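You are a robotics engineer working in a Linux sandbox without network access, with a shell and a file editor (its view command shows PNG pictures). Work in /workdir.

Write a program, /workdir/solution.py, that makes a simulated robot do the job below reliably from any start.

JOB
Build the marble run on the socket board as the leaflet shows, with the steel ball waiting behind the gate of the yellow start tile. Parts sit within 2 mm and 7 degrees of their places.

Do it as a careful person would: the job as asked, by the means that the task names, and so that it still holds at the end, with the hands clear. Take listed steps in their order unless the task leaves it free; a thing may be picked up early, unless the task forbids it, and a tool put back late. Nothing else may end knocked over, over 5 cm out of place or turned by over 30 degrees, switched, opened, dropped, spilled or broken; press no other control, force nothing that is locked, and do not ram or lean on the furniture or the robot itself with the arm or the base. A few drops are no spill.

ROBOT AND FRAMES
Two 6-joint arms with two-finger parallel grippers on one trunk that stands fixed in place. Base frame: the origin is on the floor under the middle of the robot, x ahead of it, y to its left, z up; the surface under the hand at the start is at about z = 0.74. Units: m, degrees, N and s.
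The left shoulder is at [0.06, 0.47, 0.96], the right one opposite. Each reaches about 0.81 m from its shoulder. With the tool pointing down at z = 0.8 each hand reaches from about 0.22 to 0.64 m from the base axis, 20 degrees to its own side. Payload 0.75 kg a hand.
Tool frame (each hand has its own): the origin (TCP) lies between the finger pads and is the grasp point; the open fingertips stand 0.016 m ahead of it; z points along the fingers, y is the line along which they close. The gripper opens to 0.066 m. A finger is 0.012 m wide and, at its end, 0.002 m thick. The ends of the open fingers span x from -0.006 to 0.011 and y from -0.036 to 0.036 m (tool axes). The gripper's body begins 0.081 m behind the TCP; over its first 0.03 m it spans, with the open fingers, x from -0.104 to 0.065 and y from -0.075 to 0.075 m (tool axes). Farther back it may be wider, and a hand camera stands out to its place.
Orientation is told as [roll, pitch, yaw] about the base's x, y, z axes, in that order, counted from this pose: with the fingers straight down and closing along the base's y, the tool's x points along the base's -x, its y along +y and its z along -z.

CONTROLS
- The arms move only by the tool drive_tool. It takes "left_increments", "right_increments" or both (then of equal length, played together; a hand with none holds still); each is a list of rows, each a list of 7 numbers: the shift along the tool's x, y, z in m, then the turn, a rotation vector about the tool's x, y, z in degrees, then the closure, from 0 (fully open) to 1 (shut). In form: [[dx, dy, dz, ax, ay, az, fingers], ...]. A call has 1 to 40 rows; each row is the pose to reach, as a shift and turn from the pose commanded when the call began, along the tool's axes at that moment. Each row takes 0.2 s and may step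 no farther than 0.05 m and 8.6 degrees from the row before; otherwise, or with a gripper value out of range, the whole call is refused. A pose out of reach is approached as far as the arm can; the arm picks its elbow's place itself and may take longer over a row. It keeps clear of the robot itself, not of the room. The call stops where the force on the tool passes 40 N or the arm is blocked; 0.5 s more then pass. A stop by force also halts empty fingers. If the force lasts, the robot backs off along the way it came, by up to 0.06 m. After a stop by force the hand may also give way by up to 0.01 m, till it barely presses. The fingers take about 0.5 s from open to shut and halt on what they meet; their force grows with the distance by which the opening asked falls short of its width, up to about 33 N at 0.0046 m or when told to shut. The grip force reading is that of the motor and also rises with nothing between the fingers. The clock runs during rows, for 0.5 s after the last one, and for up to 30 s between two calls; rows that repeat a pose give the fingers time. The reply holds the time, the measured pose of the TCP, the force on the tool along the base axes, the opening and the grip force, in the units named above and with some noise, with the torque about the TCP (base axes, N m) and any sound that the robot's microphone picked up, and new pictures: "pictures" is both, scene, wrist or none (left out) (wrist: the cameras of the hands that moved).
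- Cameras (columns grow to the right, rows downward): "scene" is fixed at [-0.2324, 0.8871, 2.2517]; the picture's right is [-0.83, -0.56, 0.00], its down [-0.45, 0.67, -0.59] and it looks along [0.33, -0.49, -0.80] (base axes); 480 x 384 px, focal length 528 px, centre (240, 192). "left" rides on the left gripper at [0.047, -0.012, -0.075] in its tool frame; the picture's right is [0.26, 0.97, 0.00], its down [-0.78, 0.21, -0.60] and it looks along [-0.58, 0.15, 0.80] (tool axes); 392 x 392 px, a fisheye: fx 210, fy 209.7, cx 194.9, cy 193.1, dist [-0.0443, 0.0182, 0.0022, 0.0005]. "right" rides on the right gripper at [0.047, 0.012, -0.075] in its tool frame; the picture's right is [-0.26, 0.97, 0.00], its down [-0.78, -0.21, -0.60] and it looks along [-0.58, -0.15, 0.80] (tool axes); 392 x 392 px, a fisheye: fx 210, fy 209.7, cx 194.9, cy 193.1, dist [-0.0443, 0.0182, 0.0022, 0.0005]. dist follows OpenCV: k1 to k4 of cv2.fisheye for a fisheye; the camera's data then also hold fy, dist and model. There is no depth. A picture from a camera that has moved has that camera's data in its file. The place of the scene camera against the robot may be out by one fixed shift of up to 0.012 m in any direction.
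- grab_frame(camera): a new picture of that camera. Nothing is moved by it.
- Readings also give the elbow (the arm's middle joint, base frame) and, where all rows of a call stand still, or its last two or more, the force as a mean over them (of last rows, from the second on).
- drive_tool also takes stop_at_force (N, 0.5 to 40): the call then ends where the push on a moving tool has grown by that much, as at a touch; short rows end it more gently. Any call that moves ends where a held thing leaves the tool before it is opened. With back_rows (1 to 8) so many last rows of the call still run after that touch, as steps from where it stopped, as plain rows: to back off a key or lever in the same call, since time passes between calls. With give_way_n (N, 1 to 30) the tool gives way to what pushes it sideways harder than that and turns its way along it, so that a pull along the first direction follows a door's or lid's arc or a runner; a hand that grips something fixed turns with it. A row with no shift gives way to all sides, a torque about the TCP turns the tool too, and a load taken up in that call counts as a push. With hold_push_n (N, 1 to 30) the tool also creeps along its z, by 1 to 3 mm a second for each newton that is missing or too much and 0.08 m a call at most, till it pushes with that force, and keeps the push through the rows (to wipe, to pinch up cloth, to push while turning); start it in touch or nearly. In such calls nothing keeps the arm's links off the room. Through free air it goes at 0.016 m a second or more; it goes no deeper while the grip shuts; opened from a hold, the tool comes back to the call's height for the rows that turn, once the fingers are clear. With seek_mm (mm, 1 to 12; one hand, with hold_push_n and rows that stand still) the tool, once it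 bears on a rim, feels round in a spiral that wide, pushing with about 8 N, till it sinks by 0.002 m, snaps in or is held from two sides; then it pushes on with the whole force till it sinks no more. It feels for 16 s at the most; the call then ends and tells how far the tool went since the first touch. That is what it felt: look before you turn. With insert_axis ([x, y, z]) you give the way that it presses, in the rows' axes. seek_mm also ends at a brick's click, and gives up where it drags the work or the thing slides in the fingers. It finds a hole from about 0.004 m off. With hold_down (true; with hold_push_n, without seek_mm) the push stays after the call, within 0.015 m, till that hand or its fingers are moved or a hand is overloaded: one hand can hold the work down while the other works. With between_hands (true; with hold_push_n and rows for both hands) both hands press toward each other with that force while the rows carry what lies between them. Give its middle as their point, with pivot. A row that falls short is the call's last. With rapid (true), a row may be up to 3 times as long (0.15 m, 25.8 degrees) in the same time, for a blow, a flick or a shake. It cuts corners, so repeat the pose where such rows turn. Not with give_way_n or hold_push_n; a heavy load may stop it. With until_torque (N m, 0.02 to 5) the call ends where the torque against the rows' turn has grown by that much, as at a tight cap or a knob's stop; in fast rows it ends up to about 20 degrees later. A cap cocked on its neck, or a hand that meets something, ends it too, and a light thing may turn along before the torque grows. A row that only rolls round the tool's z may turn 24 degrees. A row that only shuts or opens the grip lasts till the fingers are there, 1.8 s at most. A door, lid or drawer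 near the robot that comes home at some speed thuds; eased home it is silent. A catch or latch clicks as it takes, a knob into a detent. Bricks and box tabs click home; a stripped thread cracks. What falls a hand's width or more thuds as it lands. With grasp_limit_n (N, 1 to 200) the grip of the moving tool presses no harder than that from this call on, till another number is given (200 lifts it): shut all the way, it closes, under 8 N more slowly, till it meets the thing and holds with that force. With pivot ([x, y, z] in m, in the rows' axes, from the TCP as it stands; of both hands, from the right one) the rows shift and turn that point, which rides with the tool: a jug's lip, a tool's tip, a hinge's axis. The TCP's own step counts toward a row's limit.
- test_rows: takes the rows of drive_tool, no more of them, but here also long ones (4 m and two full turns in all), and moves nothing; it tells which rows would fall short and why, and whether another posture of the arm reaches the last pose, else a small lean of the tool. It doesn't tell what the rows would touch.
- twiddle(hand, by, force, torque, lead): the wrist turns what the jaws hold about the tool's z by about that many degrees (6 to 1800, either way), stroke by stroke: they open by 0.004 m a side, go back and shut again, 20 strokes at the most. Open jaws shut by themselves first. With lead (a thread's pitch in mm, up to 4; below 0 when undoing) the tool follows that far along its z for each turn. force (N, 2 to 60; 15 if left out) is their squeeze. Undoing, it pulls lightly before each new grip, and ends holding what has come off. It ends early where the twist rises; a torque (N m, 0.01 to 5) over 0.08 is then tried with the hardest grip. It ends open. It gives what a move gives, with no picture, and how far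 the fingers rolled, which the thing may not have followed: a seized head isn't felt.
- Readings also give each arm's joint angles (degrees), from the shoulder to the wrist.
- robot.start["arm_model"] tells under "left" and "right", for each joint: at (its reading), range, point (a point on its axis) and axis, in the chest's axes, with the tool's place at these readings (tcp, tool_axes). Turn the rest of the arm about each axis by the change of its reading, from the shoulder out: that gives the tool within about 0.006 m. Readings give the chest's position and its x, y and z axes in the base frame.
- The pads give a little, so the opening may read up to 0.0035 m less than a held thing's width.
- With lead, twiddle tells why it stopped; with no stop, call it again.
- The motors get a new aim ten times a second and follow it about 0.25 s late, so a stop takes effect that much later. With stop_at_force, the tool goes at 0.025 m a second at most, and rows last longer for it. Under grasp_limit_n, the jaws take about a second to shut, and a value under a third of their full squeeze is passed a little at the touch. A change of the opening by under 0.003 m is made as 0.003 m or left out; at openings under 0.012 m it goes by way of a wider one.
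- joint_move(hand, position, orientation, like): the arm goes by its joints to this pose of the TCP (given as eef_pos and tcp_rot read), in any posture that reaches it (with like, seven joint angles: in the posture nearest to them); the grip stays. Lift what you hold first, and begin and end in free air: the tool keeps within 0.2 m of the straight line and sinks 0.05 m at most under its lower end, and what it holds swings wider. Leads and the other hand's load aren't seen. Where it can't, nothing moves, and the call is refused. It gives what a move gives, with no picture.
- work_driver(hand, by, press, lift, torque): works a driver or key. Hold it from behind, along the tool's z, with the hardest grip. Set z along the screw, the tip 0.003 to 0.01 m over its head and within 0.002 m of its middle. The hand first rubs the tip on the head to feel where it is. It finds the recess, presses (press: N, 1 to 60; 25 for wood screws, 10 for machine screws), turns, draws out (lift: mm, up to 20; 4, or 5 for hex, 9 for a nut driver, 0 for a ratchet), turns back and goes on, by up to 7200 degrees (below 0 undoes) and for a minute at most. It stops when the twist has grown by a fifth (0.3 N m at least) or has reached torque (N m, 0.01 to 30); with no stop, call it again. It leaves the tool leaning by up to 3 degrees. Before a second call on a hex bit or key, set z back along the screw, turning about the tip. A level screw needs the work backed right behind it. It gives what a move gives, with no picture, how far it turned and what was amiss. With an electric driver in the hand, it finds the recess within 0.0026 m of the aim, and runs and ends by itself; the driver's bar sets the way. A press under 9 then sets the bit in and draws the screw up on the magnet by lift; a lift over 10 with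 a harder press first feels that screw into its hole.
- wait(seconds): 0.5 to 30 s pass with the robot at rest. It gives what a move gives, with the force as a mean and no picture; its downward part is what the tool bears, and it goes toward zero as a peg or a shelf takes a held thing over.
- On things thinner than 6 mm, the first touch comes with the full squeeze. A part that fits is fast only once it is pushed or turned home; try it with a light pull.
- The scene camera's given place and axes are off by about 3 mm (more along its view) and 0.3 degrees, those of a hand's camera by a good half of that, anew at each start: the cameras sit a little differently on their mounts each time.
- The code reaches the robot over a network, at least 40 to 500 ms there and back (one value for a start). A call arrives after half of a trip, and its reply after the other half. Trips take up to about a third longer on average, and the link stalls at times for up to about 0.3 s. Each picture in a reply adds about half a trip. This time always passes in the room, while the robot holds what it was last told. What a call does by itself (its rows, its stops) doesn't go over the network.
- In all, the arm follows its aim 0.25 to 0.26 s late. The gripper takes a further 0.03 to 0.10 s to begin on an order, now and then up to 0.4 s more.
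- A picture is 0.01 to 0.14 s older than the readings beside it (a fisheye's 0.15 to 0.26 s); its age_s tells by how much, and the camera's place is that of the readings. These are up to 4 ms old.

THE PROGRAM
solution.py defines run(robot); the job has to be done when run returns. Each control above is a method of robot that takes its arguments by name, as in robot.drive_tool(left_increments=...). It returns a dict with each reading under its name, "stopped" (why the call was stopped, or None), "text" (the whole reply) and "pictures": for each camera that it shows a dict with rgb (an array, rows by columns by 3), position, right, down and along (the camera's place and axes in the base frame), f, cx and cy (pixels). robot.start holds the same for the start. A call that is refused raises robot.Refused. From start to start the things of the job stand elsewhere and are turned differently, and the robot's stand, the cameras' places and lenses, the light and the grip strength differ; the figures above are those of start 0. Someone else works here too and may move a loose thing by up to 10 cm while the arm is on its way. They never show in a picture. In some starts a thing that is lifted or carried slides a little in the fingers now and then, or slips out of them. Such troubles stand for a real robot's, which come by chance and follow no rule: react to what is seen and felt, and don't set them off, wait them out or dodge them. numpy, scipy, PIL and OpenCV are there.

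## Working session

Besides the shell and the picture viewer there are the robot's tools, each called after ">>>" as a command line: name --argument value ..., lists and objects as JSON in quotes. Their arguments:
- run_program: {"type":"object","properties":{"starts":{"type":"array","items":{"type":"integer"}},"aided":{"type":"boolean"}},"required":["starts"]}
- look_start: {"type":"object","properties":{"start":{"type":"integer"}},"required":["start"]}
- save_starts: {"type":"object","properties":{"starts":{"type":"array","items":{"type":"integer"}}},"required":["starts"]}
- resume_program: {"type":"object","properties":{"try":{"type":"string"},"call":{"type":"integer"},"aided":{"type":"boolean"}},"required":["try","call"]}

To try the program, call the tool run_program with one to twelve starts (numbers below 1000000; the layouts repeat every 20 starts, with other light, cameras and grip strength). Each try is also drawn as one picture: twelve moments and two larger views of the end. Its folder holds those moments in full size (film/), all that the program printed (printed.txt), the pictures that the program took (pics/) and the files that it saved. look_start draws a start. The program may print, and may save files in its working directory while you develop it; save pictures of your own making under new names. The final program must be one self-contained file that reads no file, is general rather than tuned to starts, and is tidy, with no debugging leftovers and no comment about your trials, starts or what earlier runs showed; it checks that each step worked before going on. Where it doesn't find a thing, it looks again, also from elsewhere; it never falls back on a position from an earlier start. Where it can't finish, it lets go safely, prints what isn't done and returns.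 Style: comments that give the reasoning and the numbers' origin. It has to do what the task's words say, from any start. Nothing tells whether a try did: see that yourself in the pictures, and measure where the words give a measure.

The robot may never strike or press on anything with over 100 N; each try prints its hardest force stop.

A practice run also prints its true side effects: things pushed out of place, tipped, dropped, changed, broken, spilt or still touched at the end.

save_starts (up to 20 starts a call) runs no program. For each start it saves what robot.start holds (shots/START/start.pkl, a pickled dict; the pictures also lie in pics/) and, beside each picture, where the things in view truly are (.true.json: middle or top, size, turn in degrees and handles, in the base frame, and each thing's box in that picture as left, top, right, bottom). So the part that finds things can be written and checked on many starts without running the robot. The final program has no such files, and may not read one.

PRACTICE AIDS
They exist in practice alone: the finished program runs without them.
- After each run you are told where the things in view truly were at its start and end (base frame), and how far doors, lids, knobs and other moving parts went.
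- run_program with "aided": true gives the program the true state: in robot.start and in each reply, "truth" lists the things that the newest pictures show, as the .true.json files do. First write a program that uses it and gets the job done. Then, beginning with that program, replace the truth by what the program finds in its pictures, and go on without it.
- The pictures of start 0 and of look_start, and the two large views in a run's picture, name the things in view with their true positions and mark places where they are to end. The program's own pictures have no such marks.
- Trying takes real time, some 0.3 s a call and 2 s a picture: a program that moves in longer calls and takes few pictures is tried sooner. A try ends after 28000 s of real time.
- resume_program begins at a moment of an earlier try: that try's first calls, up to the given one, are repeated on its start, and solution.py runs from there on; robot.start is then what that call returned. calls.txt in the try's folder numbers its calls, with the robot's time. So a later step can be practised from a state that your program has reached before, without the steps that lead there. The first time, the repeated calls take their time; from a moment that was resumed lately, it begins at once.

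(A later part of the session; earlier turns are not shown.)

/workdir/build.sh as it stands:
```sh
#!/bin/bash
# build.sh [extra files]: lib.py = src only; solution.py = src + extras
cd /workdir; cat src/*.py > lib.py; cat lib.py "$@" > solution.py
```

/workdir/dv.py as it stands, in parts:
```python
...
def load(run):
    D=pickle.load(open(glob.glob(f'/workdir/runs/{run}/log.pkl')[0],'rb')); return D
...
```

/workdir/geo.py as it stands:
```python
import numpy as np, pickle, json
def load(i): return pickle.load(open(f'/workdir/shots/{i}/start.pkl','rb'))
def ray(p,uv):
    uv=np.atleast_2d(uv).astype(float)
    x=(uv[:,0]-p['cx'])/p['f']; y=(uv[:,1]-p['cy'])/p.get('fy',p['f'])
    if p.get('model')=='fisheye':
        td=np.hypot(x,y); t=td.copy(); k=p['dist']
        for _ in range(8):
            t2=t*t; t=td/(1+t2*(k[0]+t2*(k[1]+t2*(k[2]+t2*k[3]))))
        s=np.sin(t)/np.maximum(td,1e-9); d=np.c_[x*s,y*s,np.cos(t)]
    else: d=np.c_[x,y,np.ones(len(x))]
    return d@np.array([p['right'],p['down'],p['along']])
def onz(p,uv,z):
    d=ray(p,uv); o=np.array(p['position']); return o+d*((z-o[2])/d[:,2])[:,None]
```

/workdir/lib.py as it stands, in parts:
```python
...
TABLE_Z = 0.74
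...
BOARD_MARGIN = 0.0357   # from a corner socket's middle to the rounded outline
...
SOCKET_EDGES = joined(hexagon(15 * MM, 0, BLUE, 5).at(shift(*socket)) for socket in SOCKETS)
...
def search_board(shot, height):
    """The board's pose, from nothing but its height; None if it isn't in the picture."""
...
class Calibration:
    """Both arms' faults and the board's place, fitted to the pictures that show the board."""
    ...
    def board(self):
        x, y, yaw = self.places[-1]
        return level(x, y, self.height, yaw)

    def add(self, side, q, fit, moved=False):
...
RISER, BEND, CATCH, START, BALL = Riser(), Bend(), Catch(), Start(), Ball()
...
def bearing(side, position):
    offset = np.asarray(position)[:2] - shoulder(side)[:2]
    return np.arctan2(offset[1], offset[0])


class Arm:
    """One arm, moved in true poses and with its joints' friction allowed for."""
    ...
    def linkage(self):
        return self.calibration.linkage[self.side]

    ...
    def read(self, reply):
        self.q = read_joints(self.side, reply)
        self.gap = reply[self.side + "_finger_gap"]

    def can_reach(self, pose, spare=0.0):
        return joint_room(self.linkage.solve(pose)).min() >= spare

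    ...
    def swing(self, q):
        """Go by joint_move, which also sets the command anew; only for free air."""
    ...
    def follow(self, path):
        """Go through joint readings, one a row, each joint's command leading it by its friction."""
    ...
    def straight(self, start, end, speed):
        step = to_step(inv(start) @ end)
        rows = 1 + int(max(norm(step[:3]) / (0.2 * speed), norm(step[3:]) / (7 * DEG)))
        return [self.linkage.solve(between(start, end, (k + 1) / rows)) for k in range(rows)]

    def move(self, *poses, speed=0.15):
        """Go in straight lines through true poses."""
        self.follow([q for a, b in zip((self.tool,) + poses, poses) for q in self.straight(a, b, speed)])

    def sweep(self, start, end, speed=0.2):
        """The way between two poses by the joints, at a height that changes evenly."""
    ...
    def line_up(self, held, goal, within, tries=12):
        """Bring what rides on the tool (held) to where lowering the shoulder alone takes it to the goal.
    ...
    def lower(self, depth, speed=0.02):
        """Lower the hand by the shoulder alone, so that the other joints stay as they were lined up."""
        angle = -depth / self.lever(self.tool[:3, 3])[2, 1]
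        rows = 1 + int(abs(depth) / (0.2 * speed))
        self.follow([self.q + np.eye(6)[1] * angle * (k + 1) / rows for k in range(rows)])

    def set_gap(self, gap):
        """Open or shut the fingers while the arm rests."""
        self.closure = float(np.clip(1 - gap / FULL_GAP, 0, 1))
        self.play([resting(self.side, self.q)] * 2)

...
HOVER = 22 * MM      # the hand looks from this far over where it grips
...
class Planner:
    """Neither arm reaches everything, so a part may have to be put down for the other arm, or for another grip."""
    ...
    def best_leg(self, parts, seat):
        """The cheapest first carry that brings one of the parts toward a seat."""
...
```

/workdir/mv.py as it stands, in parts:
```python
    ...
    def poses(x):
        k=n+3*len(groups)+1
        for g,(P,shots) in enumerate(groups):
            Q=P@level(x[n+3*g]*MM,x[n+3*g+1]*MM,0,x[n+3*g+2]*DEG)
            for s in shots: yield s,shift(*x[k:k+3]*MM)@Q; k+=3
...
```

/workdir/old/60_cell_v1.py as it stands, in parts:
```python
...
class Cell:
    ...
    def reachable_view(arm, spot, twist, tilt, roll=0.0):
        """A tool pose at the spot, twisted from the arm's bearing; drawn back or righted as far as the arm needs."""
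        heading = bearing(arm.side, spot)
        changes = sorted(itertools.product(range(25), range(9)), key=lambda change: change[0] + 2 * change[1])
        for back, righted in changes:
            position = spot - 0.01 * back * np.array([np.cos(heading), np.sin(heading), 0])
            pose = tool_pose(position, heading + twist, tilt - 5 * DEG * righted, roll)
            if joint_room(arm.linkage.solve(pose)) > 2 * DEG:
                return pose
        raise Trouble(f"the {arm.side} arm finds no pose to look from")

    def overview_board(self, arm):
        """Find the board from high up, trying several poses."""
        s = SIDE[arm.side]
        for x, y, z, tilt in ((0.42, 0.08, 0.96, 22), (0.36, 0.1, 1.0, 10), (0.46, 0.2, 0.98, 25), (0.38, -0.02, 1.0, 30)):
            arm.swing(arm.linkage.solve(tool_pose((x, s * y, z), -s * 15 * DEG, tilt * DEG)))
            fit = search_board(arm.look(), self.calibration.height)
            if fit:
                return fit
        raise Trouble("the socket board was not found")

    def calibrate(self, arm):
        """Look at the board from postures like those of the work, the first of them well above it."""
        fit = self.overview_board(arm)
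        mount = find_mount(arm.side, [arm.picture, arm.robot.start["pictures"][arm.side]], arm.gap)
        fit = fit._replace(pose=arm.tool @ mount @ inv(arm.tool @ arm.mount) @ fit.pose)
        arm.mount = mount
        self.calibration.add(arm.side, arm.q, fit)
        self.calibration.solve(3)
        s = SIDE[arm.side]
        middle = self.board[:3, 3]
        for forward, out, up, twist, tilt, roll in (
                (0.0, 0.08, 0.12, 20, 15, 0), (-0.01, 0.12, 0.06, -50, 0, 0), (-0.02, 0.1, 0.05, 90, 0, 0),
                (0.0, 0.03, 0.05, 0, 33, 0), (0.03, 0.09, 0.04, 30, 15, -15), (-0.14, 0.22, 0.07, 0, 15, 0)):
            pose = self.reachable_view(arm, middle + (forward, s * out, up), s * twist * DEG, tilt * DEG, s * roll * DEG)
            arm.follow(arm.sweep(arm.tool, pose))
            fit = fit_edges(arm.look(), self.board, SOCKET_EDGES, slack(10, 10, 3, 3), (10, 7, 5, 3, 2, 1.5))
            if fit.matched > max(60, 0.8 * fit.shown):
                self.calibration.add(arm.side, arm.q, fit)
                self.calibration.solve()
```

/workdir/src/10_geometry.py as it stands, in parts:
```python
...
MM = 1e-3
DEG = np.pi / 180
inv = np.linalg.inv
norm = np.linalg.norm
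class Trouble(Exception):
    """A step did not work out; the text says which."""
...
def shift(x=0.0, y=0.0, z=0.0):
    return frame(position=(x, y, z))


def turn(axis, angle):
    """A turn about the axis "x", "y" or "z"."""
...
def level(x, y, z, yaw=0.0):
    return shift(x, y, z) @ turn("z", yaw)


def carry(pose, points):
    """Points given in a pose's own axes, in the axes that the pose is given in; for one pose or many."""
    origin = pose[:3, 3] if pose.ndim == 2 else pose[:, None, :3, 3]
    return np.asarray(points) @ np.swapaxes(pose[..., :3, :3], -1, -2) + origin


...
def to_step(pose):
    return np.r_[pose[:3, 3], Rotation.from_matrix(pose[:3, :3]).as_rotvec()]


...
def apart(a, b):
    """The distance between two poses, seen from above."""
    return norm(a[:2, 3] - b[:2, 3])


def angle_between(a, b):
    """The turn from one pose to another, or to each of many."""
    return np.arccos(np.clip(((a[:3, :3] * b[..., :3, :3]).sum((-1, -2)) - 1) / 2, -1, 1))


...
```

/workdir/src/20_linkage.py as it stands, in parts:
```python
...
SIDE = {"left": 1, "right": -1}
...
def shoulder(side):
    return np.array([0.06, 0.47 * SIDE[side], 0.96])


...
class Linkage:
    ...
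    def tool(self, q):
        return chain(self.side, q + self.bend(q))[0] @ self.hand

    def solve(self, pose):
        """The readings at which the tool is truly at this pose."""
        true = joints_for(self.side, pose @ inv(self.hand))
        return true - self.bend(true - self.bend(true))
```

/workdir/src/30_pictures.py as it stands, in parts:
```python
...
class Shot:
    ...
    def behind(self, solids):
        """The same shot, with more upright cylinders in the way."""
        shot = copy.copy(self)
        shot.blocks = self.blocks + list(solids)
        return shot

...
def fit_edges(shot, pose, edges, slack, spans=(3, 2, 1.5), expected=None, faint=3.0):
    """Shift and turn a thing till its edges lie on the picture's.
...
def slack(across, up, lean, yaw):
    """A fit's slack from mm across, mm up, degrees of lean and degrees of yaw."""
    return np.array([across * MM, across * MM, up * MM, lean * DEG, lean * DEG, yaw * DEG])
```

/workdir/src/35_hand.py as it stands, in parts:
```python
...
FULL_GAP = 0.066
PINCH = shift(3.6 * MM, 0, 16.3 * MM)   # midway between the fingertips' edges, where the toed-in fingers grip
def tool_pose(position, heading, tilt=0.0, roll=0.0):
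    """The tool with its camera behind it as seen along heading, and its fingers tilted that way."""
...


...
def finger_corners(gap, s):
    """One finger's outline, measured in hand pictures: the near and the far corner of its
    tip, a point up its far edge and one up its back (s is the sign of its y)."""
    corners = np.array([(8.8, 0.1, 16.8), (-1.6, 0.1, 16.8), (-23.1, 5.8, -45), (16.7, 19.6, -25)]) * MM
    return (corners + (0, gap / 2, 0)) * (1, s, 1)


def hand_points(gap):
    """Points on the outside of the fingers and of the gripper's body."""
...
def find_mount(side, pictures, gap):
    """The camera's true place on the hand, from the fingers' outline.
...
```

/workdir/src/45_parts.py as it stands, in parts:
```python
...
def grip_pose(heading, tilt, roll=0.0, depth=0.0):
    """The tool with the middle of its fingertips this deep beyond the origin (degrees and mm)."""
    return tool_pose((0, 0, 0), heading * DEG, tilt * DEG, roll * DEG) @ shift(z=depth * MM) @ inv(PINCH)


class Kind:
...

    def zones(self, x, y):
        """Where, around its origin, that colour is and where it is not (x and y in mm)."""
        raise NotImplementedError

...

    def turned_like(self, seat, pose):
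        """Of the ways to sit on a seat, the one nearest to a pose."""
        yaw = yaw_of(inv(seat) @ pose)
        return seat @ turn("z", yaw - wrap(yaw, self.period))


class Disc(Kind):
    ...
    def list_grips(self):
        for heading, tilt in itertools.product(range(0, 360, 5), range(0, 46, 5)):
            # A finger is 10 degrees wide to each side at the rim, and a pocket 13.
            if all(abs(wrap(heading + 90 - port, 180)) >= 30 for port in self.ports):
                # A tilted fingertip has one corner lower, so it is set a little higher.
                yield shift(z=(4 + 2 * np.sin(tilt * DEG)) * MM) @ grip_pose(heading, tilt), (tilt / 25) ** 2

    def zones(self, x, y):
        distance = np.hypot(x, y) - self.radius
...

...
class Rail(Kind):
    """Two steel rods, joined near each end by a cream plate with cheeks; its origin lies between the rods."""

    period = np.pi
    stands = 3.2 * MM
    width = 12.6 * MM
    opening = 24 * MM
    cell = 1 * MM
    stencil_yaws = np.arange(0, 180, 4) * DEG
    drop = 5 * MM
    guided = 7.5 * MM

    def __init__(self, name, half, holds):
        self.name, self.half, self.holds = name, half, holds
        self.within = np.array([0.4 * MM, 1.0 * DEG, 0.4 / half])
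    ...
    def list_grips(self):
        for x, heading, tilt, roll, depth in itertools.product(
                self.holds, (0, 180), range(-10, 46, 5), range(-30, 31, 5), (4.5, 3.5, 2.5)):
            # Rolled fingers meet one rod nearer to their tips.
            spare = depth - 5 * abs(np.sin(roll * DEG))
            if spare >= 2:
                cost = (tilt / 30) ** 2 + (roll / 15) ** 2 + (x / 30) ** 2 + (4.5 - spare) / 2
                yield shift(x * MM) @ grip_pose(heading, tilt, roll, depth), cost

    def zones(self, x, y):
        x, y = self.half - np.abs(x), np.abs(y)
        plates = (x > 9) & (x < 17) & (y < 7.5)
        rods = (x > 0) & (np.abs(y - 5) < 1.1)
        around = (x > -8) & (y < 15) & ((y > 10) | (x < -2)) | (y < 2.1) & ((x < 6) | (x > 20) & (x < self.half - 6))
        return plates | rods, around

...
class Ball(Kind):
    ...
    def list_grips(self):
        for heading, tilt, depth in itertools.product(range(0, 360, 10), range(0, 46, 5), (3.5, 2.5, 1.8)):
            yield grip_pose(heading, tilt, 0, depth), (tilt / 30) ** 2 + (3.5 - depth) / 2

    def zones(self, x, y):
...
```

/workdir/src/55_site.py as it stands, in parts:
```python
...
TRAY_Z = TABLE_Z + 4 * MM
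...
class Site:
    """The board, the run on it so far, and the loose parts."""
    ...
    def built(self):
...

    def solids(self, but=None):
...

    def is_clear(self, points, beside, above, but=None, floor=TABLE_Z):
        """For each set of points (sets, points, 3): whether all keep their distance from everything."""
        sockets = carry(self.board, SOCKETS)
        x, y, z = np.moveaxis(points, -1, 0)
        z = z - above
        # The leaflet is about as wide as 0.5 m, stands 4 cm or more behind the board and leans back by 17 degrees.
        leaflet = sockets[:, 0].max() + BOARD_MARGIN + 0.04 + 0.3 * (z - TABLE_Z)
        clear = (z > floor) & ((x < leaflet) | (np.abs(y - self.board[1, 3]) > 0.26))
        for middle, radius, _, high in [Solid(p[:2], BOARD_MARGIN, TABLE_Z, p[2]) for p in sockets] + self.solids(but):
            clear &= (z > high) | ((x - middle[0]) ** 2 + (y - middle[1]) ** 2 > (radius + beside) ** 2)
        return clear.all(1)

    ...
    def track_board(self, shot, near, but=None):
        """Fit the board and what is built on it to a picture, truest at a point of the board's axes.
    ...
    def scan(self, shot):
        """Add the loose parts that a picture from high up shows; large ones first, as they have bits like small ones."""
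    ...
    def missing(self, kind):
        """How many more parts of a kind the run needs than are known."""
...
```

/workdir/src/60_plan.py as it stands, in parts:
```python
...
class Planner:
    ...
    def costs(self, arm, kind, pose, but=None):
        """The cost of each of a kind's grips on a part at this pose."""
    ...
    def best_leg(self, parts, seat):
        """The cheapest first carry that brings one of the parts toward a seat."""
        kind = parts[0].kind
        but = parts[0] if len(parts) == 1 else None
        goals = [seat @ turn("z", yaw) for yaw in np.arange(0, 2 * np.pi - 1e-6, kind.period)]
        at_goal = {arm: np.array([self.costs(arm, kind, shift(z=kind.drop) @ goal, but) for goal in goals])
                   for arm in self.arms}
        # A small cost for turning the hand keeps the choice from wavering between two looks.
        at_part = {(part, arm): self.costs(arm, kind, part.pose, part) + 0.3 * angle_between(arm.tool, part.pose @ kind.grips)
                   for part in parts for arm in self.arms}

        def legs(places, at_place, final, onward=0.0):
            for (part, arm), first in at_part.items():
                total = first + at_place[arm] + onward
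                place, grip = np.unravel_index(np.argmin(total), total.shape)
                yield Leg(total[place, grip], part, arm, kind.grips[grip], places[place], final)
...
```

```bash
cd /workdir; python3 - <<'E'
p='/workdir/src/45_parts.py'; s=open(p).read()
s=s.replace('''                yield shift(z=(4 + 2 * np.sin(tilt * DEG)) * MM) @ grip_pose(heading, tilt), (tilt / 25) ** 2
''','''                # Beyond 30 degrees the camera sees the part's top at a very flat angle.
                yield shift(z=(4 + 2 * np.sin(tilt * DEG)) * MM) @ grip_pose(heading, tilt), (tilt / 25) ** 2 + (tilt / 30) ** 6
''')
a=s.index('''        for x, heading, tilt, roll, depth in itertools.product('''); b=s.index('''    def zones(self, x, y):
        x, y = self.half''')
s=s[:a]+'''        for x, heading, tilt, roll, depth in itertools.product(
                self.holds, (0, 180), range(-10, 46, 5), range(-25, 26, 5), (5.5, 4.5, 3.2)):
            # Rolled fingers meet one rod nearer to their tips.
            spare = depth - 6.3 * abs(np.sin(roll * DEG))
            if spare >= 2.5:
                cost = (tilt / 30) ** 2 + (roll / 15) ** 2 + (x / 30) ** 2 + (5.5 - spare) / 2
                yield shift(x * MM) @ grip_pose(heading, tilt, roll, depth), cost

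    def seatings(self):
        """Let go with one rod a little low, it rolls flat in the pockets; that lets the hand reach farther."""
        return [(flip @ turn("x", roll * DEG), (roll / 9) ** 2)
                for flip, _ in super().seatings() for roll in (0, -7, 7, -14, 14)]

'''+s[b:]
s=s.replace('''    """The tool with the middle of its fingertips this deep beyond the origin (degrees and mm)."""
    return tool_pose((0, 0, 0), heading * DEG, tilt * DEG, roll * DEG) @ shift(z=depth * MM) @ inv(PINCH)
''','''    """The tool with the lower corner of its 10.4 mm wide fingertips this far under the origin (degrees and mm)."""
    beyond = (depth - 5.2 * abs(np.sin(tilt * DEG))) / np.cos(tilt * DEG)
    return tool_pose((0, 0, 0), heading * DEG, tilt * DEG, roll * DEG) @ shift(z=beyond * MM) @ inv(PINCH)
''')
s=s.replace('''                # A tilted fingertip has one corner lower, so it is set a little higher.
                # Beyond 30 degrees the camera sees the part's top at a very flat angle.
                yield shift(z=(4 + 2 * np.sin(tilt * DEG)) * MM) @ grip_pose(heading, tilt), (tilt / 25) ** 2 + (tilt / 30) ** 6
''','''                # The fingertips' middle is 4 to 5.5 mm up its wall, so that their lower corner stays clear.
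                pose = shift(z=(4 + 2 * np.sin(tilt * DEG)) * MM) @ tool_pose((0, 0, 0), heading * DEG, tilt * DEG)
                # Beyond 30 degrees the camera sees its top at a very flat angle.
                yield pose @ inv(PINCH), (tilt / 25) ** 2 + (tilt / 30) ** 6
''')
s=s.replace('''        for heading, tilt, depth in itertools.product(range(0, 360, 10), range(0, 46, 5), (3.5, 2.5, 1.8)):
            yield grip_pose(heading, tilt, 0, depth), (tilt / 30) ** 2 + (3.5 - depth) / 2
''','''        for heading, tilt, depth in itertools.product(range(0, 360, 10), range(0, 46, 5), (3.4, 4.2, 5.0)):
            pose = grip_pose(heading, tilt, 0, depth)
            beyond = -(inv(pose @ PINCH))[2, 3]
            if beyond > 1.5 * MM:
                yield pose, (tilt / 30) ** 2 + abs(3.5 - beyond / MM)
''')
s=s.replace('''    def turned_like(self, seat, pose):
        """Of the ways''','''    def seatings(self):
        """Each way to let it go over a seat, in the seat's axes, with a cost."""
        return [(turn("z", yaw), 0.0) for yaw in np.arange(0, 2 * np.pi - 1e-6, self.period)]

    def turned_like(self, seat, pose):
        """Of the ways''')
s=s.replace('opening = 24 * MM','opening = 22 * MM')
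open(p,'w').write(s)
p='/workdir/src/60_plan.py'; s=open(p).read()
s=s.replace('''        goals = [seat @ turn("z", yaw) for yaw in np.arange(0, 2 * np.pi - 1e-6, kind.period)]
        at_goal = {arm: np.array([self.costs(arm, kind, shift(z=kind.drop) @ goal, but) for goal in goals])
                   for arm in self.arms}
''','''        goals, extras = zip(*[(seat @ way, extra) for way, extra in kind.seatings()])
        at_goal = {arm: np.array([self.costs(arm, kind, shift(z=kind.drop) @ goal, but) + extra
                                  for goal, extra in zip(goals, extras)]) for arm in self.arms}
''')
open(p,'w').write(s)
E
./build.sh; (python3 t2.py 0 1 2 3 4 5 6 7 8 9 > /tmp/a.txt 2>&1 &) ; python3 t2.py 10 11 12 13 14 15 16 17 18 19 > /tmp/b.txt 2>&1; sleep 5; cat /tmp/a.txt /tmp/b.txt | sed 's/te1:L0 //g'
```

```text
0 4s te3:L0(6)>R15 te2:L15 te2:L15 te2:L15 wh3:R15 wh2:R0(5)>L15 or4:R0 ye1:R0(5)>L10 lo3:R25/5 sh4:R0 sh2:R0(8)>L10 st:R25(7)>L0
1 3s te2:L25 te2:L25 te2:L25 te3:L0(6)>R25 wh2:R5(7)>L25 wh3:R25 ye1:R5(5)>L10 or4:R0 lo3:R31/10(4) sh2:R5(8)>L20 sh4:R0 st:R25(9)>L15
2 4s te3:L0(8)>R30 te2:L25 te2:L25 te2:L25 wh3:R30 wh2:R10(7)>L25 or4:R0 ye1:R10(6)>L10 lo3:R36/20(7) sh4:R10 sh2:R10(8)>L20 st:R30(9)>L15
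3 5s te3:L40(9) te2:L15 te2:L15 te2:L15 te1:L5 wh3:R15(15)>L40(9) wh2:R15(6)>L15 or4:R15 ye1:R15(6)>L0 sh4:R25 lo3:R20(13)>L35(6) sh2:R20(8)>L10 st:R30(9)>L15
4 4s te3:L30 te2:L5 te2:L5 te2:L5 te1:L5 wh3:R30 wh2:R5(5)>L5 or4:R0 ye1:R5(5)>L0 lo3:R41/10(6) sh4:R10 sh2:R10(8)>L0 st:R20(7)>L10
5 4s te2:L10 te2:L10 te2:L10 te3:L0(5)>R0 wh2:R0(5)>L10 wh3:R0 ye1:R0(6)>L0 or4:R0 lo3:R15 sh2:R0(8)>L5 sh4:R0 st:R45(5)
6 4s te1:L0(7)>R25 te1:L0(7)>R25 te1:L0(7)>R25 te1:L0(7)>R25 te2:L15 te2:L15 te2:L15 te3:L0 ye1:R0(7)>R25 wh2:R15 or4:R0(5)>L5 wh3:R0(5)>L5 sh2:R16/5 lo3:R40/5 sh4:R5(8)>L5 st:R30
7 4s te3:L0(6)>R20 te2:L15 te2:L15 te2:L15 wh3:R20 wh2:R0(5)>L15 or4:R0 ye1:R0(5)>L10 lo3:R30/5 sh4:R0 sh2:R0(8)>L15 st:R30(7)>L0
8 4s te3:L35(7) te2:L10 te2:L10 te2:L10 wh3:R30(4) wh2:R0(5)>L10 or4:R5 ye1:R0(5)>L10 lo3:R33/15(9) sh4:R10 sh2:R0(8)>L10 st:R25(8)>L10
9 3s te2:L15 te2:L15 te2:L15 te3:L5(5)>R5 wh2:R0(5)>L15 wh3:R0 ye1:R0(6)>L5 or4:R0 lo3:R20 sh2:R27/25(6) sh4:R0 st:R35
10 4s te3:L0(7)>R25 te2:L15 te2:L15 te2:L15 wh3:R25 wh2:R0(5)>L15 or4:R0 ye1:R0(5)>L15 lo3:R33/15(6) sh4:R5 sh2:R0(8)>L15 st:R20(8)>L15
11 3s te2:L10 te2:L10 te2:L10 te3:L0(5)>R5 wh2:R0(5)>L10 wh3:R5 ye1:R0(5)>L0 or4:R0 lo3:R20 sh2:R0(8)>L5 sh4:R0 st:R45(5)
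12 4s te3:L30 te2:L0 te2:L0 te2:L0 wh3:R20 wh2:R0(5)>L5 or4:R0 ye1:R0(5)>L5 lo3:R30/5 sh4:R0 sh2:R0(8)>L5 st:R10(6)>L0
13 2s te2:L10 te2:L10 te2:L10 te3:L0(5)>R5 wh2:R0(5)>L10 wh3:R0 ye1:R0(5)>L0 or4:R0 lo3:R20 sh2:R21/20(7) sh4:R0 st:R35
14 4s te3:L0(8)>R30 te2:L25 te2:L25 te2:L25 wh3:R30 wh2:R10(7)>L25 or4:R0 ye1:R5(5)>L10 lo3:R32/20(6) sh4:R10 sh2:R10(8)>L20 st:R30(9)>L15
15 3s te3:L0(5)>R10 te2:L0 te2:L0 te2:L0 te1:L20 wh3:R10 wh2:R0(5)>L0 or4:R0 ye1:R0(5)>L0 lo3:R21/5 sh4:R0 sh2:R0(8)>L0 st:R40(4)
16 4s te3:L25 te2:L0 te2:L0 te2:L0 wh3:R30 or4:R0 wh2:R5(5)>L5 ye1:R0(5)>L0 sh4:R10 lo3:R38/15(6) sh2:R5(8)>L0 st:R20(6)>L5
17 4s te2:L25 te2:L25 te2:L25 te3:L0(5)>R10 wh2:R0(6)>L25 wh3:R10 ye1:R0(5)>L10 or4:R0 lo3:R20 sh2:R0(8)>L20 sh4:R0 st:R20(7)>L10
18 4s te3:L25 te2:L0 te2:L0 te2:L0 wh3:R25 or4:R0 wh2:R0(5)>L0 ye1:R0(5)>L0 sh4:R0 lo3:R31/10 sh2:R0(8)>L0 st:R20(6)>L0
19 4s te3:L0(5)>R15 te2:L10 te2:L5 te2:L5 te1:L10 wh3:R15 wh2:R0(5)>L10 or4:R0 ye1:R0(5)>L0 lo3:R25/5 sh4:R0 sh2:R5(8)>L0 st:R20(6)>L0
```

```bash
cd /workdir; cat > src/70_job.py <<'E'
# --------------------------------------------------------------------------
# The job
# --------------------------------------------------------------------------

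SAFE_Z = TABLE_Z + 0.15   # a TCP at this height keeps the hand and its load over the finished run
TRIES = 10                # carries for one part, counting those in between


class Builder:
    def __init__(self, robot):
        self.calibration = Calibration()
        self.arms = [Arm(robot, side, self.calibration) for side in ("right", "left")]
        self.busy = list(self.arms)   # the arms that are not parked
        self.site = self.planner = None

    # Getting about

    def rise(self, arm):
        """Go straight up out of the work."""
        if arm.tool[2, 3] < SAFE_Z - 0.01:
            arm.move(shift(z=SAFE_Z - arm.tool[2, 3]) @ arm.tool)

    def park(self, arm):
        self.rise(arm)
        spot = shoulder(arm.side) + (0.28, -0.06 * SIDE[arm.side], 0.0)
        arm.swing(arm.linkage.solve(tool_pose(spot, bearing(arm.side, spot))))
        self.busy.remove(arm)

    def engage(self, arm):
        """Only one arm is over the table at a time."""
        for other in list(self.busy):
            if other is not arm:
                self.park(other)
        self.busy = [arm]

    def travel(self, arm, goal, load=None, held=None):
        """Go to a pose near the work, as low as is safe, since a part that slips from a low hand stays upright."""
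        self.engage(arm)
        points = hand_points(arm.gap)
        if load:
            points = np.r_[points, carry(held, load.kind.hull)]
        start = arm.tool
        for height in np.arange(min(start[2, 3], goal[2, 3]), SAFE_Z + 0.05, 0.01):
            up, over = (shift(z=max(0, height - pose[2, 3])) @ pose for pose in (start, goal))
            path = arm.sweep(up, over, 0.15 if load else 0.25)
            tools = np.array([arm.linkage.tool(q) for q in path])
            # On the way the joints trail their commands by up to a centimetre.
            if self.site.is_clear(carry(tools, points), 15 * MM, 11 * MM, load, TRAY_Z, leaflet=False).all():
                break
        rising = arm.straight(start, up, 0.1) if up[2, 3] > start[2, 3] else []
        sinking = arm.straight(over, goal, 0.1) if over[2, 3] > goal[2, 3] else []
        arm.follow(rising + rising[-1:] + path + path[-1:] + sinking)

    @staticmethod
    def reachable_view(arm, spot, twist, tilt, roll=0.0):
        """A tool pose at the spot, twisted from the arm's bearing; drawn back or righted as far as the arm needs."""
        heading = bearing(arm.side, spot)
        changes = sorted(itertools.product(range(25), range(9)), key=lambda change: change[0] + 2 * change[1])
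        for back, righted in changes:
            position = spot - 0.01 * back * np.array([np.cos(heading), np.sin(heading), 0])
            pose = tool_pose(position, heading + twist, tilt - 5 * DEG * righted, roll)
            if arm.can_reach(pose, 2 * DEG):
                return pose
        raise Trouble(f"the {arm.side} arm finds no pose to look from")

    # Finding things

    def overview_board(self, arm):
        """Find the board from high up, trying several poses."""
        s = SIDE[arm.side]
        for x, y, z, tilt in ((0.42, 0.08, 0.96, 22), (0.36, 0.1, 1.0, 10), (0.46, 0.2, 0.98, 25), (0.38, -0.02, 1.0, 30)):
            arm.swing(arm.linkage.solve(tool_pose((x, s * y, z), -s * 15 * DEG, tilt * DEG)))
            fit = search_board(arm.look(), self.calibration.height)
            if fit:
                return fit
        raise Trouble("the socket board was not found")

    def calibrate(self, arm):
        """Look at the board from postures like those of the work, the first of them well above it."""
        self.engage(arm)
        fit = self.overview_board(arm)
        mount = find_mount(arm.side, [arm.picture, arm.robot.start["pictures"][arm.side]], arm.gap)
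        fit = fit._replace(pose=arm.tool @ mount @ inv(arm.tool @ arm.mount) @ fit.pose)
        arm.mount = mount
        self.calibration.add(arm.side, arm.q, fit)
        self.calibration.solve(3)
        s = SIDE[arm.side]
        middle = self.calibration.board[:3, 3]
        for forward, out, up, twist, tilt, roll in (
                (0.0, 0.08, 0.12, 20, 15, 0), (-0.01, 0.12, 0.06, -50, 0, 0), (-0.02, 0.1, 0.05, 90, 0, 0),
                (0.0, 0.03, 0.05, 0, 33, 0), (0.03, 0.09, 0.04, 30, 15, -15), (-0.14, 0.22, 0.07, 0, 15, 0)):
            pose = self.reachable_view(arm, middle + (forward, s * out, up), s * twist * DEG, tilt * DEG, s * roll * DEG)
            arm.follow(arm.sweep(arm.tool, pose))
            fit = fit_edges(arm.look(), self.calibration.board, SOCKET_EDGES, slack(10, 10, 3, 3), (10, 7, 5, 3, 2, 1.5))
            if fit.matched > max(60, 0.8 * fit.shown):
                self.calibration.add(arm.side, arm.q, fit)
                self.calibration.solve()

    def survey(self, arm, kinds):
        """Look over the arm's side of the table, its tray first, till no part of these kinds is missing."""
        s = SIDE[arm.side]
        for forward, out in ((-0.06, 0.33), (0.06, 0.33), (-0.12, 0.08), (0.02, 0.1), (0.0, 0.24), (0.0, 0.45), (-0.14, 0.4)):
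            if not any(self.site.missing(kind) > 0 for kind in kinds):
                return
            self.engage(arm)
            self.rise(arm)
            spot = self.site.board[:3, 3] + (forward, s * out, 0.15)
            arm.follow(arm.sweep(arm.tool, self.reachable_view(arm, spot, -bearing(arm.side, spot), 10 * DEG)))
            self.site.scan(arm.look())

    def find(self, kind):
        """The loose parts of a kind; the arm on whose side they are laid out looks first."""
        for arm in self.arms[::-1] if kind is RISER else self.arms:
            self.survey(arm, [kind])
        parts = [part for part in self.site.loose if part.kind is kind]
        if not parts:
            raise Trouble(f"no {kind.name} was found")
        return parts

    def sight(self, shot, part, guess, reach, swing, loose):
        """A part's pose near a guess, or None if the picture doesn't show it there."""
        kind = part.kind
        view = shot.behind(self.site.solids(but=part))
        fit = locate(view, kind, guess, reach, swing, slack(3, 0.1, 0.1, 0.1) if kind is BALL else loose)
        return fit.pose if fit.matched >= max(10, 0.5 * fit.shown) else None

    # Carrying one part

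    def approach(self, parts, step):
        """Hover over a part as last seen from there, and return the plan for it."""
        looked = None
        for _ in range(5):
            leg = self.planner.best_leg(parts, self.site.board @ step.seat())
            part, arm, kind = leg.part, leg.arm, leg.part.kind
            hover = shift(z=HOVER) @ part.pose @ leg.grip
            if looked is arm and apart(hover, arm.tool) < 12 * MM and angle_between(hover, arm.tool) < 12 * DEG:
                return leg
            arm.closure = 1 - kind.opening / FULL_GAP
            self.travel(arm, hover)
            pose = self.sight(arm.look(), part, part.pose, 6 * MM, min(kind.period / 2, 30 * DEG) if isinstance(kind, Disc) else 6 * DEG,
                              slack(3, 2, 3, 10))
            if pose is None:
                self.site.loose.remove(part)
                raise Trouble(f"the {kind.name} is no longer where it was seen")
            part.pose, parts, looked = pose, [part], arm
        raise Trouble(f"the {kind.name} does not stay put")

    def pick(self, leg):
        """Take the part and lift it; returns its pose in the tool's axes."""
        part, arm, kind = leg.part, leg.arm, leg.part.kind
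        grip = part.pose @ leg.grip
        # Just over the part the fingers are centred, so that neither comes down on it.
        entry = shift(z=11 * MM) @ grip
        arm.move(entry, speed=0.06)
        if np.abs(to_step(inv(entry @ PINCH) @ arm.tool @ PINCH)[:2]).max() > 1.3 * MM:
            arm.line_up(PINCH, entry @ PINCH, (1.0 * MM, 3 * DEG, 3 * DEG), tries=5)
        arm.move(grip, speed=0.04)
        for _ in range(2):
            high = (arm.tool @ PINCH - grip @ PINCH)[2, 3]
            if abs(high) > 1.0 * MM:
                arm.lower(high)
        if (arm.tool @ PINCH - grip @ PINCH)[2, 3] > 3 * MM:
            raise Trouble(f"the fingers do not get down beside the {kind.name}")
        held = inv(arm.tool) @ part.pose
        arm.set_gap(0)
        if not -4.5 * MM < arm.gap - kind.width < 2 * MM:
            raise Trouble(f"the fingers missed the {kind.name}")
        arm.move(shift(z=HOVER) @ arm.tool, speed=0.06)
        held[1, 3] = 0
        return self.sight_held(arm, arm.look(), part, held)

    def sight_held(self, arm, shot, part, held):
        if abs(arm.gap - part.kind.width) > 4.5 * MM:
            raise Trouble(f"the {part.kind.name} has slipped out")
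        pose = self.sight(shot, part, arm.tool @ held, 3 * MM, 5 * DEG, slack(3, 2, 4, 5))
        if pose is None:
            raise Trouble(f"the {part.kind.name} is not seen in the fingers")
        part.pose = pose
        return inv(arm.tool) @ pose

    def put_down(self, leg, held):
        """Leave the part at a place in between; there a millimetre more or less doesn't matter."""
        part, arm, kind = leg.part, leg.arm, leg.part.kind
        self.travel(arm, shift(z=HOVER) @ leg.goal @ inv(held), part, held)
        held = self.sight_held(arm, arm.look(), part, held)
        arm.move(shift(z=2.5 * MM) @ leg.goal @ inv(held), speed=0.04)
        arm.lower((arm.tool @ held - leg.goal)[2, 3] - 0.5 * MM)
        part.pose = arm.tool @ held
        part.pose[2, 3] = leg.goal[2, 3]
        self.let_go(arm, kind)

    def insert(self, leg, held, step):
        """Line the part up over its seat and let it drop in.

        Pushed down in the fingers, a part goes in only if it is right to half a millimetre, and
        may shove the loose board; let go just over its seat, it finds its way from 2 mm off.
        """
        part, arm, kind, site = leg.part, leg.arm, leg.part.kind, self.site
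        way = inv(site.board @ step.seat()) @ leg.goal
        self.travel(arm, shift(z=HOVER) @ leg.goal @ inv(held), part, held)
        for attempt in range(7):
            shot = arm.look()
            held = self.sight_held(arm, shot, part, held)
            site.track_board(shot, step.seat()[:3, 3])
            goal = shift(z=kind.drop) @ site.board @ step.seat() @ way
            miss = to_step(inv(goal) @ arm.tool @ held)
            errors = np.array([norm(miss[:2]), norm(miss[3:5]), abs(miss[5])])
            if miss[2] < 1.5 * MM and np.all(errors < (1.7 + 0.3 * attempt) * kind.within):
                break
            clear = shift(z=kind.guided - kind.drop + 3 * MM) @ goal
            if (arm.tool @ held)[2, 3] < clear[2, 3] - 1.5 * MM:
                arm.lower((arm.tool @ held - clear)[2, 3])
            if miss[2] > 10 * MM or norm(miss[:2]) > 3 * MM:
                arm.move(clear @ inv(held), speed=0.05)
            arm.line_up(held, goal, kind.within)
            arm.lower((arm.tool @ held - goal)[2, 3])
        self.let_go(arm, kind)
        part.pose = site.board @ step.seat()

    @staticmethod
    def let_go(arm, kind):
        arm.set_gap(min(kind.opening, kind.width + 14 * MM))
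        arm.move(shift(z=HOVER) @ arm.tool, speed=0.05)

    def check(self, arm, part, step):
        """Look whether the part sits in its place, and if so count it as built in."""
        site, kind = self.site, part.kind
        shot = arm.look()
        pose = self.sight(shot, part, part.pose, 5 * MM, 12 * DEG if isinstance(kind, Disc) else 4 * DEG, slack(3, 2, 4, 10))
        if pose is None:
            site.loose.remove(part)
            raise Trouble(f"the {kind.name} is not seen on its seat")
        part.pose = pose
        site.track_board(shot, step.seat()[:3, 3])
        pose = inv(site.board) @ pose
        seat = kind.turned_like(step.seat(), pose)
        miss = to_step(inv(seat) @ pose)
        if kind is BALL:
            good = norm(miss[:3]) < 5 * MM
        elif isinstance(kind, Rail):
            good = abs(miss[2]) < 2 * MM and abs(miss[4]) * kind.half < 2 and norm(miss[:2]) < 2 * MM
        else:
            good = norm(miss[:2]) < 1.5 * MM and abs(miss[2]) < 1.5 * MM and norm(miss[3:5]) < 2.5 * DEG and abs(miss[5]) < 5 * DEG
        if good:
            step.pose = seat @ level(miss[0], miss[1], 0, miss[5])
            site.loose.remove(part)

    def recover(self):
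        """Let go, get clear and forget where the loose parts were."""
        for arm in self.busy:
            arm.set_gap(min(FULL_GAP, arm.gap + 14 * MM))
            self.rise(arm)
        self.site.loose.clear()

    def build_in(self, step):
        parts = None
        for _ in range(TRIES):
            try:
                leg = self.approach(parts or self.find(step.kind), step)
                parts = [leg.part]
                held = self.pick(leg)
                if leg.final:
                    self.insert(leg, held, step)
                    self.check(leg.arm, leg.part, step)
                else:
                    self.put_down(leg, held)
            except Trouble as trouble:
                print(f"{step.name}: {trouble}")
                self.recover()
                parts = None
            if step.pose is not None:
                return
        raise Trouble(f"{step.name} could not be built in")

    def build(self):
        for arm in self.arms:
            self.calibrate(arm)
        self.site = Site(self.calibration.board)
        self.planner = Planner(self.site, self.arms)
        for step in self.site.steps:
            self.build_in(step)

    def finish(self):
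        for arm in list(self.busy):
            self.park(arm)


def run(robot):
    builder = Builder(robot)
    try:
        builder.build()
    except Trouble as trouble:
        print(f"Not finished: {trouble}")
    builder.finish()
E
python3 - <<'E'
p='/workdir/src/55_site.py'; s=open(p).read()
s=s.replace('def is_clear(self, points, beside, above, but=None, floor=TABLE_Z):','def is_clear(self, points, beside, above, but=None, floor=TABLE_Z, leaflet=True):')
s=s.replace('''        leaflet = sockets[:, 0].max() + BOARD_MARGIN + 0.04 + 0.3 * (z - TABLE_Z)
        clear = (z > floor) & ((x < leaflet) | (np.abs(y - self.board[1, 3]) > 0.26))
''','''        wall = sockets[:, 0].max() + BOARD_MARGIN + 0.04 + 0.3 * (z - TABLE_Z) if leaflet else np.inf
        clear = (z > floor) & ((x < wall) | (np.abs(y - self.board[1, 3]) > 0.26))
''')
open(p,'w').write(s)
E
cp dev.py old/dev_v1.py; cat > dev.py <<'E'


# ---- development harness
import pickle, time, traceback
LOG=[]; SHOTS=[]; TAG=['','']; EV=[]; ROB=[None]
np.set_printoptions(precision=1,suppress=True,linewidth=200)
def st(M): s=to_step(M); return np.r_[s[:3]/MM,s[3:]/DEG]
class Logged:
    def __init__(s,r): s.r=r; s.start=r.start; s.Refused=r.Refused; s.clock=0; s.n=0
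    def __getattr__(s,name):
        def f(**k):
            o=getattr(s.r,name)(**k); s.n+=1; s.clock=o.get('clock',s.clock)
            LOG.append((s.n,name,tuple(TAG),k,{a:b for a,b in o.items() if a not in('pictures',) and (a!='text' or o.get('stopped'))}))
            return o
        return f
def ev(what,**k): EV.append(dict(what=what,n=ROB[0].n,clock=ROB[0].clock,step=TAG[0],phase=TAG[1],shot=len(SHOTS)-1,**k))
_look=Arm.look
def look(self):
    shot=_look(self); p=self.picture
    SHOTS.append(dict(n=self.robot.n,tag=tuple(TAG),side=self.side,q=self.q.copy(),gap=self.gap,tool=self.tool,mount=self.mount,
        pic={k:v for k,v in p.items() if k!='rgb'},png=cv2.imencode('.png',np.asarray(p['rgb']))[1].tobytes()))
    return shot
Arm.look=look
_locate=locate
def locate(shot,kind,guess,*a,**k):
    f=_locate(shot,kind,guess,*a,**k); ev('locate',kind=kind.name,guess=guess,args=a,kw=k,fit=tuple(f),blocks=[tuple(b) for b in shot.blocks]); return f
def _wrap(cls,name,phase=False,rec=None):
    g=getattr(cls,name)
    def f(*a,**k):
        old=TAG[1]
        if phase: TAG[1]=name
        if name=='build_in': TAG[0]=a[1].name
        n0=ROB[0].n
        try:
            r=g(*a,**k)
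            if rec: ev(name,n0=n0,**rec(r,*a,**k))
            return r
        except Trouble as t:
            if not hasattr(t,'seen'): t.seen=1; ev('trouble',text=str(t))
            raise
        finally: TAG[1]=old
    setattr(cls,name,f)
def _state(s): return dict(board=s.board.copy(),built={x.name:x.pose for x in s.built()},loose=[(p.kind.name,p.pose.copy()) for p in s.loose])
_wrap(Builder,'build_in',rec=lambda r,b,s:_state(b.site))
for _n in ('calibrate','survey','put_down','recover'): _wrap(Builder,_n,True)
_wrap(Builder,'approach',True,lambda r,*a:dict(cost=r.cost,side=r.arm.side,grip=r.grip,goal=r.goal,final=r.final,pose=r.part.pose))
_wrap(Builder,'pick',True,lambda r,b,leg:dict(held=r,grip=leg.grip,gap=leg.arm.gap))
_wrap(Builder,'insert',True)
_wrap(Builder,'check',True,lambda r,b,arm,part,step:dict(ok=step.pose is not None,miss=st(inv(part.kind.turned_like(step.seat(),inv(b.site.board)@part.pose))@inv(b.site.board)@part.pose)))
_wrap(Site,'track_board',rec=lambda r,s,shot,near,**k:dict(fit=tuple(r),near=near,**_state(s)))
_wrap(Arm,'line_up',rec=lambda r,arm,held,goal,*a,**k:dict(ok=r,miss=st(inv(goal)@arm.tool@held)))
_wrap(Arm,'lower',rec=lambda r,arm,d,**k:dict(depth=d,tool=arm.tool))
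_wrap(Arm,'set_gap',rec=lambda r,arm,g:dict(asked=g,gap=arm.gap,tool=arm.tool))
_run=run
def run(robot):
    ROB[0]=Logged(robot)
    try: _run(ROB[0])
    except Exception: traceback.print_exc()
    finally:
        pickle.dump(dict(log=LOG,shots=SHOTS,ev=EV),open('log.pkl','wb')); print('clock %.0f calls %d shots %d'%(ROB[0].clock,ROB[0].n,len(SHOTS)))
E
./build.sh dev.py; python3 -c "import solution"
```

```text
(no output)
```

>>> run_program --starts '[20,25,26]'

```text
start 20: the program ran to its end; ended at 970 s after 674 calls; force stops 0; side effects: none; picture: runs/010_start20/film.png
truly, at the start (base frame, m): socket board middle [0.489, 0.025, 0.748], turned -94.0 degrees; teal riser middle [0.352, 0.409, 0.75], turned -83.0 degrees; teal riser middle [0.352, 0.321, 0.75], turned -101.0 degrees; teal riser middle [0.424, 0.409, 0.75], turned -70.0 degrees; teal riser middle [0.424, 0.321, 0.75], turned -87.0 degrees; teal riser middle [0.496, 0.409, 0.75], turned -106.0 degrees; teal riser middle [0.496, 0.321, 0.75], turned -78.0 degrees; teal riser middle [0.591, 0.423, 0.751], turned -98.0 degrees; teal riser middle [0.565, 0.341, 0.75], turned 95.0 degrees; yellow start tile middle [0.347, -0.361, 0.754], turned -13.0 degrees; white bend tile middle [0.436, -0.25, 0.751], turned 77.0 degrees; white bend tile middle [0.445, -0.357, 0.751], turned 12.0 degrees; orange catch tile middle [0.342, -0.254, 0.751], turned -123.0 degrees; short track rail middle [0.504, -0.249, 0.754], turned -88.0 degrees; long track rail middle [0.552, -0.299, 0.754], turned -88.0 degrees; short track rail middle [0.508, -0.353, 0.754], turned -88.0 degrees
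truly, at the end (base frame, m): socket board middle [0.489, 0.024, 0.748], turned -95.0 degrees; teal riser middle [0.449, 0.177, 0.79], turned -154.0 degrees; teal riser middle [0.449, 0.177, 0.78], turned 146.0 degrees; teal riser middle [0.449, 0.177, 0.77], turned -154.0 degrees; teal riser middle [0.449, 0.178, 0.76], turned -155.0 degrees; teal riser middle [0.548, 0.11, 0.77], turned -94.0 degrees; teal riser middle [0.548, 0.11, 0.78], turned -35.0 degrees; teal riser middle [0.533, -0.07, 0.76], turned -35.0 degrees; teal riser middle [0.548, 0.11, 0.76], turned 26.0 degrees; yellow start tile middle [0.449, 0.178, 0.803], turned -34.0 degrees; white bend tile middle [0.533, -0.07, 0.77], turned 25.0 degrees; white bend tile middle [0.548, 0.11, 0.79], turned 85.0 degrees; orange catch tile middle [0.425, -0.121, 0.76], turned -155.0 degrees; long track rail middle [0.54, 0.018, 0.781], turned -94.0 degrees; short track rail middle [0.509, -0.353, 0.754], turned -88.0 degrees; steel ball middle [0.395, -0.305, 0.757], turned 92.0 degrees
truly, parts that move: blue release key slides from 0 (shut) to 5 (open) mm: -0 at the start, -0 to -0 on the way, -0 at the end
riser 1 of tower 2: the teal riser is not seen in the fingers
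the rail from tower 2 to 3: the long track rail is not seen in the fingers
the rail from tower 2 to 3: no long track rail was found
the rail from tower 2 to 3: no long track rail was found
the rail from tower 2 to 3: no long track rail was found
the rail from tower 2 to 3: no long track rail was found
the rail from tower 2 to 3: no long track rail was found
the rail from tower 2 to 3: no long track rail was found
the rail from tower 2 to 3: no long track rail was found
the rail from tower 2 to 3: no long track rail was found
the rail from tower 2 to 3: no long track rail was found
Not finished: the rail from tower 2 to 3 could not be built in
clock 970 calls 674 shots 231

start 25: the program ran to its end; ended at 884 s after 643 calls; force stops 0; side effects: none; picture: runs/010_start25/film.png
truly, at the start (base frame, m): socket board middle [0.442, 0.001, 0.748], turned -101.0 degrees; teal riser middle [0.302, 0.359, 0.75], turned -83.0 degrees; teal riser middle [0.302, 0.271, 0.75], turned -101.0 degrees; teal riser middle [0.374, 0.359, 0.75], turned -70.0 degrees; teal riser middle [0.374, 0.271, 0.75], turned -87.0 degrees; teal riser middle [0.446, 0.359, 0.75], turned -106.0 degrees; teal riser middle [0.446, 0.271, 0.75], turned -78.0 degrees; teal riser middle [0.518, 0.359, 0.75], turned -95.0 degrees; teal riser middle [0.518, 0.271, 0.75], turned -66.0 degrees; yellow start tile middle [0.295, -0.385, 0.754], turned -17.0 degrees; white bend tile middle [0.392, -0.28, 0.751], turned 73.0 degrees; white bend tile middle [0.393, -0.389, 0.751], turned 8.0 degrees; orange catch tile middle [0.298, -0.277, 0.751], turned -127.0 degrees; short track rail middle [0.46, -0.285, 0.754], turned -92.0 degrees; long track rail middle [0.504, -0.338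, 0.754], turned -92.0 degrees; short track rail middle [0.457, -0.389, 0.754], turned -92.0 degrees
truly, at the end (base frame, m): socket board middle [0.442, 0.001, 0.748], turned -101.0 degrees; teal riser middle [0.42, 0.159, 0.79], turned -161.0 degrees; teal riser middle [0.421, 0.159, 0.78], turned 139.0 degrees; teal riser middle [0.42, 0.159, 0.77], turned -161.0 degrees; teal riser middle [0.42, 0.159, 0.76], turned -161.0 degrees; teal riser middle [0.51, 0.079, 0.78], turned -101.0 degrees; teal riser middle [0.476, -0.097, 0.76], turned -161.0 degrees; teal riser middle [0.511, 0.08, 0.76], turned -161.0 degrees; teal riser middle [0.51, 0.079, 0.77], turned -41.0 degrees; yellow start tile middle [0.421, 0.158, 0.803], turned -41.0 degrees; white bend tile middle [0.476, -0.097, 0.77], turned 19.0 degrees; white bend tile middle [0.51, 0.079, 0.79], turned 79.0 degrees; orange catch tile middle [0.362, -0.136, 0.76], turned -161.0 degrees; short track rail middle [0.46, -0.285, 0.754], turned -92.0 degrees; long track rail middle [0.493, -0.008, 0.781], turned 79.0 degrees; short track rail middle [0.457, -0.389, 0.754], turned -92.0 degrees
truly, parts that move: blue release key slides from 0 (shut) to 5 (open) mm: -0 at the start, -0 to -0 on the way, -0 at the end
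the rail from tower 2 to 3: the long track rail is not seen in the fingers
the rail from tower 2 to 3: no long track rail was found
the rail from tower 2 to 3: no long track rail was found
the rail from tower 2 to 3: no long track rail was found
the rail from tower 2 to 3: no long track rail was found
the rail from tower 2 to 3: no long track rail was found
the rail from tower 2 to 3: no long track rail was found
the rail from tower 2 to 3: no long track rail was found
the rail from tower 2 to 3: no long track rail was found
the rail from tower 2 to 3: no long track rail was found
Not finished: the rail from tower 2 to 3 could not be built in
clock 884 calls 643 shots 225

start 26: the program ran to its end; ended at 1370 s after 870 calls; force stops 0; side effects: none; picture: runs/010_start26/film.png
truly, at the start (base frame, m): socket board middle [0.498, 0.093, 0.748], turned 99.0 degrees; teal riser middle [0.352, 0.459, 0.75], turned -83.0 degrees; teal riser middle [0.352, 0.371, 0.75], turned -101.0 degrees; teal riser middle [0.427, 0.445, 0.75], turned -82.0 degrees; teal riser middle [0.424, 0.371, 0.75], turned -87.0 degrees; teal riser middle [0.496, 0.459, 0.75], turned -106.0 degrees; teal riser middle [0.496, 0.371, 0.75], turned -78.0 degrees; teal riser middle [0.572, 0.488, 0.751], turned 134.0 degrees; teal riser middle [0.581, 0.389, 0.75], turned -115.0 degrees; yellow start tile middle [0.366, -0.303, 0.754], turned -16.0 degrees; white bend tile middle [0.462, -0.197, 0.751], turned 74.0 degrees; white bend tile middle [0.458, -0.323, 0.751], turned -165.0 degrees; orange catch tile middle [0.368, -0.195, 0.751], turned -126.0 degrees; short track rail middle [0.53, -0.201, 0.754], turned -91.0 degrees; long track rail middle [0.575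, -0.254, 0.754], turned -91.0 degrees; short track rail middle [0.528, -0.305, 0.754], turned -91.0 degrees
truly, at the end (base frame, m): socket board middle [0.498, 0.093, 0.748], turned 99.0 degrees; teal riser middle [0.433, 0.174, 0.76], turned -20.0 degrees; teal riser middle [0.572, -0.048, 0.77], turned -81.0 degrees; teal riser middle [0.572, -0.047, 0.76], turned -81.0 degrees; yellow start tile middle [0.573, -0.047, 0.803], turned 157.0 degrees; white bend tile middle [0.433, 0.174, 0.77], turned -140.0 degrees; white bend tile middle [0.455, 0.007, 0.793], turned -49.0 degrees; orange catch tile middle [0.526, 0.249, 0.76], turned 38.0 degrees; long track rail middle [0.571, -0.254, 0.754], turned -91.0 degrees; short track rail middle [0.527, 0.002, 0.76], turned -55.0 degrees; steel ball middle [0.412, -0.25, 0.757], turned 86.0 degrees; riser tray middle [0.46, 0.415, 0.744], turned -90.0 degrees; tile tray middle [0.458, -0.251, 0.746], turned -92.0 degrees; shirt basket middle [0.715, -0.505, 0.785], turned 180.0 degrees; yellow t-shirt middle [0.724, -0.508, 0.776], its own corners (two of the hem, then the upper outer ends) [[0.72, -0.429, 0.745], [0.728, -0.501, 0.745], [0.626, -0.557, 0.745], [0.801, -0.453, 0.745]], the middle of its top edge [0.701, -0.592, 0.749], 20% lying open
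the rail from tower 1 to 2: the short track rail is no longer where it was seen
the rail from tower 1 to 2: the short track rail is not seen on its seat
the rail from tower 1 to 2: no short track rail was found
the rail from tower 1 to 2: no short track rail was found
the rail from tower 1 to 2: no short track rail was found
the rail from tower 1 to 2: no short track rail was found
the rail from tower 1 to 2: the fingers do not get down beside the short track rail
the rail from tower 1 to 2: no short track rail was found
the rail from tower 1 to 2: no short track rail was found
Not finished: the rail from tower 1 to 2 could not be built in
clock 1370 calls 870 shots 236
```

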